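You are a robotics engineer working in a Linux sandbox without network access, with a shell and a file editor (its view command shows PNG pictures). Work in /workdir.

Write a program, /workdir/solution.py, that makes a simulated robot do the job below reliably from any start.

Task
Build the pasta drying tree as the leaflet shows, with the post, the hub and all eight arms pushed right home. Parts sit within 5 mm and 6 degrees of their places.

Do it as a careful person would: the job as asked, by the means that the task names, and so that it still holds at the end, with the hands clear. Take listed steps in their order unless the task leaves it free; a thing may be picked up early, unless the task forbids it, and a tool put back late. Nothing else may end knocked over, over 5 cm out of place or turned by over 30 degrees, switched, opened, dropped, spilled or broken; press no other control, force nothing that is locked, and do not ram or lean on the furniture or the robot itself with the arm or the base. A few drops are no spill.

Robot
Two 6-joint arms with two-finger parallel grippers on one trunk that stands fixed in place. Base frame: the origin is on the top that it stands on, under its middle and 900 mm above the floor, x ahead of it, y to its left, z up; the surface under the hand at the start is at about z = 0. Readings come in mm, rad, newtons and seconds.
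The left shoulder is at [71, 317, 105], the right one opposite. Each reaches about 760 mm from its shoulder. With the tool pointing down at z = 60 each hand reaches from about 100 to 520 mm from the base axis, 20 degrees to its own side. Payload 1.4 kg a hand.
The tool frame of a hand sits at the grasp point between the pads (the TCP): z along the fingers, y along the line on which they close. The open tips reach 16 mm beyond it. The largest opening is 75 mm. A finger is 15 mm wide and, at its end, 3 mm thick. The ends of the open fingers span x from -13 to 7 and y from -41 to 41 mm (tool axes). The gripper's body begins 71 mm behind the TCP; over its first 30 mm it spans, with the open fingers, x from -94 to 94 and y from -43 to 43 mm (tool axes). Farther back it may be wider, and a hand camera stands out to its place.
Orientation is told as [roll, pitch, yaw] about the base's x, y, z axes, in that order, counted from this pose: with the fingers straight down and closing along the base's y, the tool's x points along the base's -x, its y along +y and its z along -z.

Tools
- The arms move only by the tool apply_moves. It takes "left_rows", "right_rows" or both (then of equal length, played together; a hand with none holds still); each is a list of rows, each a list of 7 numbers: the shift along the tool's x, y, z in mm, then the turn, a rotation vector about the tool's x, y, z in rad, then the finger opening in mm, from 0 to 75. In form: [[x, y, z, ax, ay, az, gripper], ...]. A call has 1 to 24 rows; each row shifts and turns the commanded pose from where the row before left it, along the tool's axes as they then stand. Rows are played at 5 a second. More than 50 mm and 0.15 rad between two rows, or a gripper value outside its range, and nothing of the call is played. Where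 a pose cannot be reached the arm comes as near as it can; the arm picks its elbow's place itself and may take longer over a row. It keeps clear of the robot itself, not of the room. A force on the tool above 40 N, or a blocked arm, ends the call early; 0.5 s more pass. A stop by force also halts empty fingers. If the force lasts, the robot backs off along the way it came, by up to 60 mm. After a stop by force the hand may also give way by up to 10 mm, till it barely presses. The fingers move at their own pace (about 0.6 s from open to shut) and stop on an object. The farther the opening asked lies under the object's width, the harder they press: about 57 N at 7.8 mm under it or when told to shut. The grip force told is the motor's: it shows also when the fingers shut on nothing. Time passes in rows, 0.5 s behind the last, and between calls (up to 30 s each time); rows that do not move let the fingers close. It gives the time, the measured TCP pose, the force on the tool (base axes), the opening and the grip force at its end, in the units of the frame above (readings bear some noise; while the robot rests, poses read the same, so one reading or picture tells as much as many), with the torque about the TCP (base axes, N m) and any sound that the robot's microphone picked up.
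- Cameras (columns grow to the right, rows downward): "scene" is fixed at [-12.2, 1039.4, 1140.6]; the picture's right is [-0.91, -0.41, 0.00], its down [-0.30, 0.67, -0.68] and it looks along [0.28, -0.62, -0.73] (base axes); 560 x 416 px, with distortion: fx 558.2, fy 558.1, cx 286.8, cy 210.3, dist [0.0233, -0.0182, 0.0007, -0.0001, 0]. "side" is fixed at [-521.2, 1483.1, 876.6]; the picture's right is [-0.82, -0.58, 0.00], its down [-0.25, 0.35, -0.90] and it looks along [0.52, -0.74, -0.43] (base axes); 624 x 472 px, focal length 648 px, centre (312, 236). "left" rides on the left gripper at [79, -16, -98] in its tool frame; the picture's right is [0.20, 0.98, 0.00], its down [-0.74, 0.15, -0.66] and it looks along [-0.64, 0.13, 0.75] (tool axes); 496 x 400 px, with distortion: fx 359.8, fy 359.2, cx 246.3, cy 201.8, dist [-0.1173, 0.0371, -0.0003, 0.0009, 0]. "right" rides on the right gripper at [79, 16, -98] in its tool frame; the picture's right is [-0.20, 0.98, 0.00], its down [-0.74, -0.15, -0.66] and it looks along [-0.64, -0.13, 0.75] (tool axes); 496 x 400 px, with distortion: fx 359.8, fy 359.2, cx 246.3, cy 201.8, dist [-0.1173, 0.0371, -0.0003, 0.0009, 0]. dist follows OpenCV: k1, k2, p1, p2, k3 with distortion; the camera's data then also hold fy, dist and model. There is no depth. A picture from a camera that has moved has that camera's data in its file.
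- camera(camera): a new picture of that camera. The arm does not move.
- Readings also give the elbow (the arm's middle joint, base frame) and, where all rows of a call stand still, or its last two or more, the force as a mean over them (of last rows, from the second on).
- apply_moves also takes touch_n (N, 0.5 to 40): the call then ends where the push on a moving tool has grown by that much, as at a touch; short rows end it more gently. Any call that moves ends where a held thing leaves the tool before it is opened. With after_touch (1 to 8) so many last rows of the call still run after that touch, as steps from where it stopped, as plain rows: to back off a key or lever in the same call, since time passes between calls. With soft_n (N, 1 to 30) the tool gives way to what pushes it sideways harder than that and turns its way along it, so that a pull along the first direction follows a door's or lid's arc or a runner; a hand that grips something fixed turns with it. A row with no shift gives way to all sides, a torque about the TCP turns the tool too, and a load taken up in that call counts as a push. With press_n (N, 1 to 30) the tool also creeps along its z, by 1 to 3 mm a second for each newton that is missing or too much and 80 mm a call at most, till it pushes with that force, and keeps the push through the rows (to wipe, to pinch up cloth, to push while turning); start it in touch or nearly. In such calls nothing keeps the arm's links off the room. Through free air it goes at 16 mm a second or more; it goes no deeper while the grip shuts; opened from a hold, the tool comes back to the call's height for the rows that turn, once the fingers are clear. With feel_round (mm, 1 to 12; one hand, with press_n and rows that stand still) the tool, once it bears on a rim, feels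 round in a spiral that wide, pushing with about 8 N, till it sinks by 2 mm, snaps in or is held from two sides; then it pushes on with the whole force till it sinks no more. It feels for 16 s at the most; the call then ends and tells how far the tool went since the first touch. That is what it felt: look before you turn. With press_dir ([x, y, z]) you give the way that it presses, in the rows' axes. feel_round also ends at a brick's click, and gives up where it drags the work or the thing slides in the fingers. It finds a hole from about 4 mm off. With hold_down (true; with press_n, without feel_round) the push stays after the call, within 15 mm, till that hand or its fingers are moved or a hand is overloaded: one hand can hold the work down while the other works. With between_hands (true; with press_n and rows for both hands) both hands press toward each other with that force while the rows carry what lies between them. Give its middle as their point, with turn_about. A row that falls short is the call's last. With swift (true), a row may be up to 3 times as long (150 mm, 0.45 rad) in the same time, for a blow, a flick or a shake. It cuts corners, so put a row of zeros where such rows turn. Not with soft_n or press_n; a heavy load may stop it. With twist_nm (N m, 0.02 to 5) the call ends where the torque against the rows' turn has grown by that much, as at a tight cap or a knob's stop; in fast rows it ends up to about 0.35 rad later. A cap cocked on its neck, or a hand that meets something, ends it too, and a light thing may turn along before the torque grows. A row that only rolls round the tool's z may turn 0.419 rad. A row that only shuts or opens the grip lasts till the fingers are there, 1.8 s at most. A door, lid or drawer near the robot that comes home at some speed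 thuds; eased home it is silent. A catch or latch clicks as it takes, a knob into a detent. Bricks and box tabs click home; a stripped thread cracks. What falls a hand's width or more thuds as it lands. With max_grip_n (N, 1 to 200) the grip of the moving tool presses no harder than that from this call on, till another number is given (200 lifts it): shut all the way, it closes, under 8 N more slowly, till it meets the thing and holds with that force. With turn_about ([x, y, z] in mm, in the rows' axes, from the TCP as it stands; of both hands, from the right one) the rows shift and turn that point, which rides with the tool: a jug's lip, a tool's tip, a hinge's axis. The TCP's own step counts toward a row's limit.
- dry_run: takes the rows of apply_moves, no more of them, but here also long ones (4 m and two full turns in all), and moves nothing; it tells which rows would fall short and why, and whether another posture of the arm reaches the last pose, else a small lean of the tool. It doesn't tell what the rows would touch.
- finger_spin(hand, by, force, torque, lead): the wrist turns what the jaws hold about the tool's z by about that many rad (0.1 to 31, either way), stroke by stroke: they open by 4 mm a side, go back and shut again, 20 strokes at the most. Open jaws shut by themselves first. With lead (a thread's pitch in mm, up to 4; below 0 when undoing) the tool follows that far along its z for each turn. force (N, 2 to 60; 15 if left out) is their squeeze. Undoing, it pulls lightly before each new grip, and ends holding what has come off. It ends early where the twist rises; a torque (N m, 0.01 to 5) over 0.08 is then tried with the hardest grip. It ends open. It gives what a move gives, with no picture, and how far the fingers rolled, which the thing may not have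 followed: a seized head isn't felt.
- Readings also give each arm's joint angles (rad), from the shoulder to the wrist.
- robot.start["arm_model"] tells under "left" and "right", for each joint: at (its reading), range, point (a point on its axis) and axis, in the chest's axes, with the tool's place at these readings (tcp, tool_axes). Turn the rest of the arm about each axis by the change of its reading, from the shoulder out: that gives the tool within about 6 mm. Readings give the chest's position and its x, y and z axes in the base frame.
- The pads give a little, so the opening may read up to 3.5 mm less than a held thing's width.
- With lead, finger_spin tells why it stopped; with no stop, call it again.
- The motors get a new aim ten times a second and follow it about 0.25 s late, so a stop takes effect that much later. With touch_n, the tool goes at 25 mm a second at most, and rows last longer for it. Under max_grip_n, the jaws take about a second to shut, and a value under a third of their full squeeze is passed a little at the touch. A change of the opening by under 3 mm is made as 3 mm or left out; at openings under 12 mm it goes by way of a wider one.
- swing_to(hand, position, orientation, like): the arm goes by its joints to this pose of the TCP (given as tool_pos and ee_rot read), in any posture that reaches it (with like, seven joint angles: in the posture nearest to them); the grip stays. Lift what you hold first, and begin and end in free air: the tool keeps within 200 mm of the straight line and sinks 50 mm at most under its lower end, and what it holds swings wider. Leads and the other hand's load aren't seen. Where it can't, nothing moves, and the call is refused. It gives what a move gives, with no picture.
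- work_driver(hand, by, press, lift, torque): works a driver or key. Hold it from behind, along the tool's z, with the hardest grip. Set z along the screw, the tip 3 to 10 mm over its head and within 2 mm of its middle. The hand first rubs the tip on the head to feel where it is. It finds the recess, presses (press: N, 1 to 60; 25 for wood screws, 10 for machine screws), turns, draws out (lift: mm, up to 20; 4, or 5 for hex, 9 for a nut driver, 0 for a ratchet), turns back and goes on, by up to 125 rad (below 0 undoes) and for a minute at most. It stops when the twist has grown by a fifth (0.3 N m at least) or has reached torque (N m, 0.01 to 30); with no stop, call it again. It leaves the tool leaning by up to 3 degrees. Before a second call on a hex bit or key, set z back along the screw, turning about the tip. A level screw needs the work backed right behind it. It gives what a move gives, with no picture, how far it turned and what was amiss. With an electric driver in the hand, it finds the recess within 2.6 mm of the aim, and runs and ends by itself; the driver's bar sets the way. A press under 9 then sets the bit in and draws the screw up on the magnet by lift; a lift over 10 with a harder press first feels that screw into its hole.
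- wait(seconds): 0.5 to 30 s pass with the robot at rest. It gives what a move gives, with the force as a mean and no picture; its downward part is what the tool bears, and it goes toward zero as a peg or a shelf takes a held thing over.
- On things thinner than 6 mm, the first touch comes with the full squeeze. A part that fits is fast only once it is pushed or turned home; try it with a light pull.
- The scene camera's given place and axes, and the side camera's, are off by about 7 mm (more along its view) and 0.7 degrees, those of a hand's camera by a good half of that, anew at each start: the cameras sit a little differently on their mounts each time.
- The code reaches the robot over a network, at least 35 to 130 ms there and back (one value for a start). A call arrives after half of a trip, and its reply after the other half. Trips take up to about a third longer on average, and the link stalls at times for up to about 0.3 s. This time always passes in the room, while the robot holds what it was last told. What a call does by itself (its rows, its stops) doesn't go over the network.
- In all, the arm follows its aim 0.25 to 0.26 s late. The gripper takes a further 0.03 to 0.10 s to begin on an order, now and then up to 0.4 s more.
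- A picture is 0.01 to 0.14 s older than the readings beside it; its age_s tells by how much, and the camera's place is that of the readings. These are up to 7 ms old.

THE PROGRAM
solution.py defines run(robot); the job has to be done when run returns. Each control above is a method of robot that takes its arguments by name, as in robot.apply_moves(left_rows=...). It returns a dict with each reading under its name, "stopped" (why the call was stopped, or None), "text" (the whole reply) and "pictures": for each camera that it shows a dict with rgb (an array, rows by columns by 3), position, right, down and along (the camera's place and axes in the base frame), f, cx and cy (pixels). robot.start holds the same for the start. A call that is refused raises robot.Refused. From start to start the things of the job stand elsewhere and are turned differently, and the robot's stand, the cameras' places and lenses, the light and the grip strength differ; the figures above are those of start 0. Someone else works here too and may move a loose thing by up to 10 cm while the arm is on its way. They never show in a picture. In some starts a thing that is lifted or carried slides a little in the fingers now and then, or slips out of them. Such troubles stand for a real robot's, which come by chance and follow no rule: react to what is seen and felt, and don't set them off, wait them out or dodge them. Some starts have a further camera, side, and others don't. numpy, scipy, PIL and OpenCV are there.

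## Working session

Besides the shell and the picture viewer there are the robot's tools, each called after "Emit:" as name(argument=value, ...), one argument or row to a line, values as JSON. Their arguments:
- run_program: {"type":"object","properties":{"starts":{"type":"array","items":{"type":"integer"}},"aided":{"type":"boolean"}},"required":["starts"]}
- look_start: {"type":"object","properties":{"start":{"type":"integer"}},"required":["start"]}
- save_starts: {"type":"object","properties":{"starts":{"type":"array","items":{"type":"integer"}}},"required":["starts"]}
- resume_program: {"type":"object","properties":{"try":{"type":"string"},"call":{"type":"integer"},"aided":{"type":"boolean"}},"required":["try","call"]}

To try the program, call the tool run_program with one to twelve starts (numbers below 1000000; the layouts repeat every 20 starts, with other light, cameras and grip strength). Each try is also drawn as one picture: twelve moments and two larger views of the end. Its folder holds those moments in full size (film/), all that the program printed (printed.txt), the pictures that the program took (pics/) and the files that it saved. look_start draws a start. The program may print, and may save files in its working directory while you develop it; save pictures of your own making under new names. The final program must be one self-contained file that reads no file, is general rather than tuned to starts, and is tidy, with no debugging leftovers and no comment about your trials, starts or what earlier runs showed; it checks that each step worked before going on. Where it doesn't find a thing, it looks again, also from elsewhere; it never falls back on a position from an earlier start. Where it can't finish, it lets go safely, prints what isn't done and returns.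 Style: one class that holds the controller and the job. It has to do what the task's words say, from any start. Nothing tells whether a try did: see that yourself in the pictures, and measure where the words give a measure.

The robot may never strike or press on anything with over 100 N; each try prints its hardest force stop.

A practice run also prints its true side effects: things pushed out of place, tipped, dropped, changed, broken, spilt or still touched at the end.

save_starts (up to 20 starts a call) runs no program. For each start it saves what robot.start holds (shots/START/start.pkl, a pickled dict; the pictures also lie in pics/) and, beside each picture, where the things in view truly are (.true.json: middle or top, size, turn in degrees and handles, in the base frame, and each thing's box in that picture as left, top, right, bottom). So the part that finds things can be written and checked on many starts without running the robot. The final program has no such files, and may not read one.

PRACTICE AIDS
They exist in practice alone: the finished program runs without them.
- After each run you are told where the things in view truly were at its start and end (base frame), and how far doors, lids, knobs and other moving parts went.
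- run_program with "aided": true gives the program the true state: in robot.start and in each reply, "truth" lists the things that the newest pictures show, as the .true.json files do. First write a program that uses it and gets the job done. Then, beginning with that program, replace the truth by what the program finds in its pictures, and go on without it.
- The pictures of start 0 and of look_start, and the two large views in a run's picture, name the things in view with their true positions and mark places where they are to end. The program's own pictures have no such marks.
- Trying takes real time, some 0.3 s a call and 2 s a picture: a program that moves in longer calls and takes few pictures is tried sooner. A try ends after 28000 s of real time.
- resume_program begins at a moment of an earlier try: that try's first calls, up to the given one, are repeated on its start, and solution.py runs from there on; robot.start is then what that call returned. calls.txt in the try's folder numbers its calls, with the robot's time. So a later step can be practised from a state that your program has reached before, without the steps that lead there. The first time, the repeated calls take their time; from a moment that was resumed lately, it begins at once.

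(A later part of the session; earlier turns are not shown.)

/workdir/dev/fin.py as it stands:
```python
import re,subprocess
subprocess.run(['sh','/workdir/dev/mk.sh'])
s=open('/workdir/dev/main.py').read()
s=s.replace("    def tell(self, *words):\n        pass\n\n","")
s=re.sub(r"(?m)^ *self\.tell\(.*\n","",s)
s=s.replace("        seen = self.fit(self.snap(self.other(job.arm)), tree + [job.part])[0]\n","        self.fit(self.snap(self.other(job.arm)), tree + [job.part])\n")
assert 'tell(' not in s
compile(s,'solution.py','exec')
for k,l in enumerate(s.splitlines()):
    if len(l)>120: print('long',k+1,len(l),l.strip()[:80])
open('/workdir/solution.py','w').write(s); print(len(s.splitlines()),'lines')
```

```bash
cd /workdir; sed -n 1360,1829p solution.py
```

```text
            raise RuntimeError(f'the fingers missed the {part.kind}')
        slip = untwist(inv(self.where(arm)) @ self.where(part) @ job.grip) * [1, 0, 1, 0, 1, 0]
        self.put(part, arm, twist(slip) @ inv(job.grip), 0, 0)
        self.loosen(part, [2, 0.25, 2], [0.6, 2, 0.6], about=job.grip)
        arm.held, job.place.part = part, None

    def free_spots(self, part):
        """Poses in which a held part could lie on the board, nearest first to where it came from."""
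        kit, ((_, y0), (x1, y1)) = KIT[part.kind], self.bench
        ways = np.mgrid[-240:121:24, -288:289:24, :1].reshape(3, -1).T
        spots = shift(ways[np.argsort(norm(ways, axis=1))]) @ part.origin
        spots[1:, 2, 3] = BOARD + (part.kind != 'hub') * kit.width / 2
        balls = carry_balls(spots, kit.balls)
        free = ((balls[..., :2] > [x1 - 310, y0 + 80]) & (balls[..., :2] < [x1 - 20, y1 - 80])).all((1, 2))
        for rod in self.rods:
            if rod.origin is not None and self.racked(rod.origin):
                free &= self.between(balls, carry_balls(rod.origin @ spin(Z, upward(rod.origin)), RACK_RAILS)) > 5
        free[0] = True
        free &= self.part_gap(balls) > 6
        return spots[free] if free.any() else spots[:1]

    def choose_spot(self, job):
        """The nearest spot for the held part from which a hand can well bring it to its place."""
        part, place, options = job.part, job.place, []
        seat = 0 if place.base.T is None else self.grip_rooms(place)[:, None]
        for spot in self.free_spots(part):
            spots = spot @ inv(place.seats[0, 0]) @ place.seats[0]
            tools = spots @ inv(part.T)
            room = self.margin(job.arm, shift(np.outer([30, 50], Z)) @ tools[:, None], alone=True)
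            later = -99
            if room.max() > 6:
                lying = Rec(kind=part.kind, parent=None, T=spot)
                later = np.minimum([self.pick_room(arm, lying, place.step) for arm in self.arms], seat).max()
            options.append((min(room.max(), 6), later, spots[(room.clip(None, 12) - tools[:, 2, 2]).argmax()]))
            if later > (9 if len(options) > 1 or job.detour else 3):
                break
        return max(options, key=lambda option: option[:2])[2]

    def set_down(self, job):
        """Lays the held part back on the bench."""
        arm, part, spot = job.arm, job.part, self.choose_spot(job)
        if hasattr(job, 'grasp'):
            self.shunned.append(job.grasp)
        self.park(self.other(arm))
        self.go(arm, self.aim(arm, shift(50 * Z) @ spot @ inv(part.T)))
        self.look(arm)
        self.slide(arm, shift(8 * Z) @ spot @ inv(part.T), 8)
        self.servo(arm, shift(Z) @ spot @ inv(part.T))
        self.fingers(arm, KIT[part.kind].opening)
        arm.held = self.job = None
        self.put(part, None, spot, 3, 3)
        self.slide(arm, self.where(arm) @ shift(-60 * Z))
        self.look(arm)

    # ---------------------------------------------------------------- lining up

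    def seat_pose(self, job):
        return self.where(job.place.base) @ job.seat

    def tool_for(self, job, out):
        """The tool pose that holds the job's part this far out of its seat."""
        return self.seat_pose(job) @ shift(out * Z) @ inv(job.part.T)

    def miss(self, part, place):
        """How far the part's leading point is beside and out of where it belongs."""
        lead = [KIT[part.kind].lead * Z]
        return (carry(inv(self.where(place.base) @ place.seats[0, 0]) @ self.where(part), lead) - lead)[0]

    def doubt(self, part, base, weights):
        """Covariance of the part's leading point against the base, weighted along the part's axes."""
        G, T = self.motion(part) - self.motion(base), self.where(part)
        J = G[:3] + np.cross(G[3:].T, carry(T, [KIT[part.kind].lead * Z])).T
        J = T[:3, :3] * weights @ T[:3, :3].T @ J
        return J @ self.cov @ J.T

    def hover(self, job, out):
        """Carries the part to the roomiest of its seats, stopping this far out if there is room."""
        self.require(job.place.base)
        seats = job.place.seats[0]
        room = self.seat_room(job.arm, job.place, seats, inv(job.part.T))
        if room.max() <= 0:
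            self.set_down(job)
            raise RuntimeError(f'the {job.part.kind} sits badly in the fingers')
        job.seat = seats[room.argmax()]
        self.park(self.other(job.arm))
        outs = np.linspace(KIT[job.part.kind].depth + 14, out, 5)
        tools = np.array([self.tool_for(job, out) for out in outs])
        room = self.margin(job.arm, tools[:, None], width=job.arm.width, alone=True, ignore=[job.place.base])
        best = (np.minimum.accumulate(room).clip(None, 10) + outs / 100).argmax()
        self.go(job.arm, *self.aim(job.arm, tools[[best, 0]]))

    def watch(self, arm, part, base, dislike, extra=()):
        """Has a free hand look at a part and its base."""
        post = [-130, -100, -30, 40] if part.parent in self.arms else [-90, 100, 120, 130, 140]
        marks = {'post': (post, ring(80, FOOT_HEIGHT, 6), 310),
                 'hub': ([0, 0, 20, 40, 60], np.outer([40, 90, 130], Z), 190),
                 'rod': ([-80, -55, 55, 85, 88], ring(HUB_RADIUS, 17, 5), 235)}
        levels, points, distance = marks[part.kind]
        own = np.vstack([np.outer(levels, Z)] + [ring(HUB_RADIUS, 0, 4)] * (part is self.hub))
        points = np.vstack([carry(self.where(part), own), carry(self.where(base), points)])
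        return self.view(arm, points, distance, dislike, extra)

    def assist(self, job, dislike):
        """Has the other hand watch the job, out of the way that the working hand is to take."""
        way = [self.tool_for(job, 0), self.tool_for(job, 0) @ shift(-35 * Z), self.tool_for(job, 30)]
        extra = np.concatenate(self.balls(job.arm, self.aim(job.arm, np.array(way)))[2:], 1).reshape(-1, 4)
        base = self.where(job.place.base)
        seen = self.watch(self.other(job.arm), job.part, job.place.base, dislike, extra)
        if job.place.base.T is None or norm((self.where(job.place.base) - base)[:3] * [20, 20, 20, 1]) > 25:
            raise RuntimeError(f'the {job.place.base.kind} has been moved')
        return seen

    def find_socket(self, job):
        """Looks under the held hub to learn how its square socket is turned."""
        for _ in range(4):
            if self.hub in self.assist(job, lambda rays: 3 * abs(rays[:, 2] - 0.62)):
                poses = self.hub.T @ spin(Z, np.array([0, pi / 4]))
                lead = self.best_pose(self.snap(self.other(job.arm)), self.hub, poses)
                if lead > 0.012:
                    return
        raise RuntimeError("the hub's socket is not to be seen")

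    def sight(self, job):
        """Looks from two or more sides, till the part's place against its base is well known."""
        part, base, used, good = job.part, job.place.base, [np.zeros(3)], 0
        low, high = {'post': (-0.7, -0.35), 'hub': (-0.05, 0.5), 'rod': (-1, 0.6)}[part.kind]

        def dislike(rays):
            C = self.doubt(part, base, [1, 1, 0.5])
            return (np.einsum('ni,ij,nj->n', rays, C, rays) / np.trace(C)
                    + 0.6 * (rays @ self.where(part)[:3, 2]) ** 2 + ((rays @ np.transpose(used)) ** 6).sum(1)
                    + 4 * abs(rays[:, 2] - rays[:, 2].clip(low, high)))

        for k in range(6):
            seen = self.assist(job, dislike)
            used.append(unit(self.seat_pose(job)[:3, 3] - self.eye(self.other(job.arm))[:3, 3]))
            good += part in seen and base in seen
            spread = np.sqrt(np.linalg.eigvalsh(self.doubt(part, base, [1, 1, 0.5])).max())
            if good >= 2 and spread < 0.5 + 0.1 * k and part in seen and base in seen:
                return
        raise RuntimeError(f'the {part.kind} and its place are not seen well enough')

    def approach(self, job, out, tolerance):
        """Brings the part onto its way in, this far out of its seat. The joints stick and slip,
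        so it asks for less the longer it takes."""
        for k in range(12):
            self.servo(job.arm, self.tool_for(job, out))
            if norm(self.miss(job.part, job.place)[:2]) < tolerance * (1 + (k / 8) ** 2):
                return
        raise RuntimeError(f'the {job.part.kind} does not come into line')

    def line_up(self, job):
        """Brings the held part right in front of its seat."""
        arm, part, kit, job.again = job.arm, job.part, KIT[job.part.kind], False
        if part is self.hub:
            self.hover(job, kit.hover + 13)
            self.find_socket(job)
        self.hover(job, kit.hover)
        self.shake(part, 1.5)
        self.look(arm)
        self.sight(job)
        if self.seat_room(arm, job.place, job.seat[None], inv(part.T)) <= 0:
            raise RuntimeError(f'there is no room to push the {part.kind} home')
        self.slide(arm, self.tool_for(job, kit.depth + 16), 8)
        self.approach(job, kit.depth + 8, 1.5)
        self.shake(part, 0.5)
        for eye in (self.other(arm), arm):
            self.look(eye)
            if job.place.base.T is None or job.place.base.absent or part.absent:
                raise RuntimeError(f'the {part.kind} or its place has shifted')
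        self.approach(job, kit.depth + 3.5, 0.7)

    # ---------------------------------------------------------------- putting in

    def engaged(self, job):
        """Whether the held part's leading end is in its seat, or against the rim."""
        if job.seat is None or job.place.base.T is None:
            return False
        miss = self.miss(job.part, job.place)
        return norm(miss[:2]) < 15 and -15 < miss[2] < KIT[job.part.kind].depth + 1

    def wiggle(self, job, out, stuck=False):
        """Moves the part along its seat's axis till it is this far out, swaying it in a figure of
        eight. The tree is so light that a part which rubs would tip it over rather than slide.
        A part that is stuck sways wider, and a square joint is then also turned to and fro."""
        arm, seat = job.arm, self.seat_pose(job)
        start = (inv(seat) @ self.frames(arm, arm.goal)[6] @ job.part.T)[2, 3]
        turn = radians(6) * (stuck and job.part.kind != 'rod')
        cycles = max(round(abs(out - start) / 3.2), 5 if turn else 3)
        t = np.arange(1, 8 * cycles + 1) / 8
        sway = (1.4 if stuck and not turn else 1) * np.c_[2.5 * np.sin(2 * pi * t), 2 * np.sin(pi * t), 0 * t]
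        sway = sway @ (self.where(job.place.base) @ job.place.seats[0, 0])[:3, :3].T
        way = shift(np.outer(start + (out - start) * t / cycles, Z)) @ spin(Z, turn * np.sin(2 * pi * t / cycles))
        q = self.aim(arm, shift(sway) @ seat @ way @ inv(job.part.T))
        q = np.vstack([arm.goal, q[self.slack(arm, q) > 0]])
        arm.goal = q[-1]
        self.play(arm, np.clip(np.vstack([q, q[-1]]) + arm.trim, *arm.limits + [[0.004], [-0.004]]))

    def lag(self, job):
        """How far the part is out of its seat while it leans on the tree. The filter isn't told."""
        before, tree = self.snapshot(), self.family(self.foot)
        for part in tree[:3]:
            self.loosen(part, 2 if part is self.foot else 0.2, 1.5, shift(KIT[part.kind].lead * Z))
        self.loosen(job.part, [1.5, 1.5, 1], 1)
        self.fit(self.snap(self.other(job.arm)), tree + [job.part])
        lag = self.miss(job.part, job.place)
        self.restore(before)
        return lag[2]

    def enter(self, job):
        """Pushes the part past the rim, then home, and tells whether it is well in. How deep it
        sits is seen best when it has been let go."""
        kit = KIT[job.part.kind]
        stages = [(kit.depth - 7 - kit.give, kit.depth - 5, kit.depth - 4), (-kit.give, 2.5, kit.depth - 12)]
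        if job.again:
            self.wiggle(job, -kit.give - 1, stuck=True)
        for out, good, worst in stages:
            if self.miss(job.part, job.place)[2] > out + 3:
                self.wiggle(job, out)
                if self.lag(job) > good:
                    self.wiggle(job, out - 2, stuck=True)
                    if self.lag(job) > worst:
                        return False
        self.slide(job.arm, self.tool_for(job, -1), 4)
        return True

    def back_out(self, job):
        self.wiggle(job, KIT[job.part.kind].depth + 8)
        self.settle(4)

    def rest(self, place, out=0, turn=0):
        """Takes a part to rest in its seat, this far out and turned this far within the joint's play."""
        part, rod = place.part, place.kind == 'rod'
        lead = ROD_PIVOT if rod else shift((KIT[place.kind].lead + 10) * Z)
        T = lead @ spin(Y, -DROOP) @ inv(lead) if rod else spin(Z, np.clip(wrap(turn, pi / 2), -0.03, 0.03))
        self.put(part, place.base, place.seats[0, 0] @ shift(out * Z) @ T, 0, 0)
        self.loosen(part, 0.3, [3, 1.2, 0] if rod else [0.4, 0.4, 1], lead)

    def settle(self, mm):
        """After a push the tree stands upright again, but may have slid, and turned in its joints."""
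        self.shake(self.foot, mm)
        for place in self.places[:2]:
            if place.home:
                self.rest(place, turn=untwist(inv(place.seats[0, 0]) @ place.part.T)[5])

    def draw_foot(self, job):
        """Slides and turns the foot, by its post, as near to the workplace as there is room."""
        foot, shares = self.where(self.foot), np.linspace(0.2, 1, 5)
        turn = np.clip(wrap(untwist(inv(foot) @ WORKPLACE)[5], pi / 2), -0.3, 0.3)
        x, y, turned = np.mgrid[-100:151:10, -150:151:10, 0:2].reshape(3, -1)
        ways = np.c_[x, y, 0 * x]
        cost = norm(ways - (WORKPLACE - foot)[:3, 3], axis=1) + np.hypot(x, y) / 10 - 200 * abs(turn) * turned
        for k in np.argsort(cost):
            if norm(ways[k]) < 15 and abs(turn * turned[k]) < 0.05:
                return
            feet = shift(np.outer(shares, ways[k])) @ foot @ spin(Z, shares * turn * turned[k])
            rims = carry_balls(feet, KIT['foot'].balls)
            gaps, tools = self.part_gap(rims, [self.foot]), feet @ inv(foot) @ self.where(job.arm)
            tools = np.concatenate([tools, tools[-1:] @ shift(-35 * Z)])
            if (gaps.min() > min(gaps[0] - 1, 35) and gaps[-1] > 15
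                    and rims[-1, :, 0].max() < self.bench[1, 0] - 35
                    and self.margin(job.arm, tools, width=55, ignore=[self.foot], alone=True) > 8):
                break
        self.park(self.other(job.arm))
        self.foot.T = feet[-1]
        self.loosen(self.foot, [4, 4, 0], 0.9 * Z)
        self.slide(job.arm, self.tool_for(job, 0), 3)

    def let_go(self, job):
        """Leaves the part in its seat and draws the hand back."""
        arm, part, place, kit = job.arm, job.part, job.place, KIT[job.part.kind]
        arm.held, place.part, self.job = None, part, None
        place.pushes += 1
        self.rest(place)
        self.settle(1.5)
        self.fingers(arm, kit.width + 22)
        self.slide(arm, self.where(arm) @ shift(-35 * Z), 6)

    def give_up(self, job):
        """Leaves the held part in its seat if it is well in, and else lays it back on the bench."""
        if self.engaged(job):
            if self.lag(job) < KIT[job.part.kind].depth - 12:
                return self.let_go(job)
            self.back_out(job)
        self.set_down(job)

    # ---------------------------------------------------------------- checking

    def inspect(self, places):
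        """Looks till it is known how deep the parts sit in these places. A part that is gone is
        forgotten. One that stands out gets another push, which is the job that this gives."""
        used, confirmed = [np.zeros(3)], []

        def spread(place):
            return np.sqrt(np.trace(self.doubt(place.part, place.base, Z))) + (place.part not in confirmed)

        def dislike(rays):
            return (2 * (rays @ self.where(worst.part)[:3, 2]) ** 2 + ((rays @ np.transpose(used)) ** 6).sum(1)
                    + 3 * abs(rays[:, 2] - rays[:, 2].clip(*(-0.6, -0.35) if worst.kind == 'post' else (-1, 0.7))))

        for place in places:
            if place.kind == 'rod':
                self.rest(place, max(self.miss(place.part, place)[2], 0))
            self.loosen(place.part, 3 * Z, 0)
        arms = sorted(self.arms, key=lambda arm: norm(self.eye(arm)[:3, 3] - self.where(places[0].part)[:3, 3]))
        for k in range(5 + len(places)):
            worst, arm = max(places, key=spread), arms[(k + 1) % 2]
            if spread(worst) < 0.8:
                break
            confirmed += self.watch(arm, worst.part, worst.base, dislike) if k else self.look(arm)
            used.append(unit(self.where(worst.part)[:3, 3] - self.eye(arm)[:3, 3]))
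        job = None
        for place in places:
            out = self.miss(place.part, place)[2] + 2 * max(spread(place) - 1.5, 0)
            if place.part.absent > 2 and not place.base.absent:
                self.forget(place.part)
                place.part = None
            elif out < (2.6 if place.kind == 'rod' else 3.2):
                place.home = True
            elif place.pushes < 4:
                job = job or self.choose_again(place)
            elif out < 5:
                place.home = True
            else:
                raise RuntimeError(f'the {place.kind} does not go right home')
        return job

    @staticmethod
    def aside(place):
        """How far the middle of a seated rod is to one side of its hole's axis."""
        return (inv(place.seats[0, 0]) @ place.part.T)[1, 3]

    def crooked(self, tolerance):
        return [place for place in self.places[2:] if place.home and abs(self.aside(place)) > tolerance]

    def choose_nudge(self, rod):
        """A hand and a grip for steering a seated rod: far out on it, with the fingers closing level."""
        tools = self.where(rod) @ NUDGES
        ways = np.stack([tools, tools @ shift(-35 * Z)], 1)
        rooms = np.array([np.minimum(self.margin(arm, ways, width=46, alone=True), self.elbow_room(arm, tools))
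                          for arm in self.arms])
        merit = rooms.clip(None, 11) + NUDGES[:, 2, 3] / 20 - 5 * tools[:, 2, 1] ** 2 + rooms.clip(0) / 50
        side, best = np.unravel_index(np.where(rooms > 4, merit, -99).argmax(), rooms.shape)
        if rooms[side, best] <= 4:
            raise RuntimeError('no hand can get at the rod to straighten it')
        return self.arms[side], NUDGES[best]

    def steer(self, arm, place, grip):
        """With the fingers close round a seated rod, swings it till it is seen in line with its hole."""
        rod = place.part
        pivot = self.where(rod) @ ROD_PIVOT
        for tries in range(3):
            aside = self.aside(place)
            if abs(aside) < 0.8 + 0.2 * (tries > 0):
                return
            gap = 0.4 * np.sign(aside) * (tries == 0)
            pivot = pivot @ spin(X, (aside + gap) / norm(ROD_PIVOT[:3, 3]))
            tool = pivot @ inv(ROD_PIVOT) @ grip
            for k in range(8):
                self.servo(arm, tool)
                if abs((self.where(arm) - tool)[:3, 3] @ pivot[:3, 1]) < 0.5 + 0.1 * k:
                    break
            self.rest(place, self.miss(rod, place)[2])
            self.look(arm)

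    def straighten(self, place):
        """Brings a rod into line with its hole, between fingers that do not quite shut."""
        arm, grip = self.choose_nudge(place.part)
        self.reach(arm, place.part, grip, 46)
        try:
            self.fingers(arm, KIT['rod'].width + 1.6)
            self.steer(arm, place, grip)
        finally:
            self.fingers(arm, 46)
            self.slide(arm, self.where(arm) @ shift(-35 * Z), 6)

    # ---------------------------------------------------------------- the whole job

    def advance(self):
        """Checks the parts put in last, or brings one more part into its place."""
        unchecked = [place for place in self.places if place.part and not place.home]
        if unchecked and not self.job:
            self.job = self.inspect(unchecked)
            return
        job = self.job = self.job or self.choose()
        if not job.arm.held:
            self.pick(job)
        if job.detour:
            return self.set_down(job)
        if job.setbacks > 2:
            job.place.trust[self.arms.index(job.arm)] /= 10  # the other hand may do better
            return self.give_up(job)
        for _ in range(3):
            if not self.engaged(job):
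                self.line_up(job)
            if self.enter(job):
                if job.part is self.post:
                    self.draw_foot(job)
                return self.let_go(job)
            self.back_out(job)
        raise RuntimeError(f'the {job.part.kind} does not go in')

    def recover(self):
        """After a setback: sees whether the part is still in the fingers."""
        self.note(self.robot.wait(seconds=1))
        job = self.job
        if job and job.arm.held and job.arm.width < KIT[job.part.kind].width - 5:
            if self.engaged(job):
                return self.let_go(job)
            self.forget(job.part)
            job.arm.held = None
        if job and job.arm.held:
            job.setbacks += 1
        else:
            self.job = None

    def attempt(self, step, *arguments):
        """Runs a step. If that goes wrong, it tells so and clears up."""
        for action in (lambda: step(*arguments), self.recover):
            try:
                return action()
            except Exception as trouble:
                print(f'Setback: {trouble}.')

    def work(self):
        """Goes on till all parts are home, or nothing more has been gained for some time."""
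        most, idle = 0, 0
        while (count := sum(place.home for place in self.places)) < len(self.places) and idle < 14:
            most, idle = max(count, most), (idle + 1) * (count <= most)
            self.attempt(self.advance)

    def finish(self):
        """The holes have play, so the later rods may have shaken earlier ones loose or aside.
        All are checked again and put right, till a check finds nothing amiss."""
        for tolerance in (1.2, 1.7, 2, np.inf):
            self.loosen(self.hub, 0, 2 * Z)
            for place in self.places[2:]:
                place.home = False
            self.work()
            crooked = self.crooked(tolerance)
            if not crooked:
                return
            for place in crooked:
                self.attempt(self.straighten, place)

    def free_hands(self):
        if self.job and self.job.arm.held:
            self.give_up(self.job)
        for arm in self.arms:
            self.park(arm)

    def build(self):
        self.attempt(self.rise)
        self.attempt(self.survey)
        if len(self.known()) < len(self.parts):
            self.attempt(self.survey)
        self.work()
        if all(place.home for place in self.places):
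            self.finish()
        for _ in range(3):
            self.attempt(self.free_hands)
        undone = [place.kind for place in self.places if not place.home]
        if undone:
            print('Not home: ' + ', '.join(f'{undone.count(kind)} x {kind}' for kind in KIT if kind in undone) + '.')
        if crooked := self.crooked(3):
            print(f'Not straight: {len(crooked)} x rod.')


def run(robot):
    TreeBuilder(robot).build()
```

```bash
cd /workdir; tail -c 200 src/2_vis.py | cat -A | tail -3; head -3 src/3_move.py; printf '\n' >> src/2_vis.py; python dev/fin.py; grep -n -B2 -- '-------- planning' solution.py; python -m pyflakes solution.py 2>&1 | head; cp solution.py dev/final_v4.py
```

```text
        missing = [part for part in self.parts if part.T is None]$
        self.discover(shot)$
        return seen + [part for part in missing if part.T is not None]$
    # ---------------------------------------------------------------- planning

    @staticmethod
1830 lines
885-        return seen + [part for part in missing if part.T is not None]
886-
887:    # ---------------------------------------------------------------- planning
python3.13: No module named pyflakes
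```

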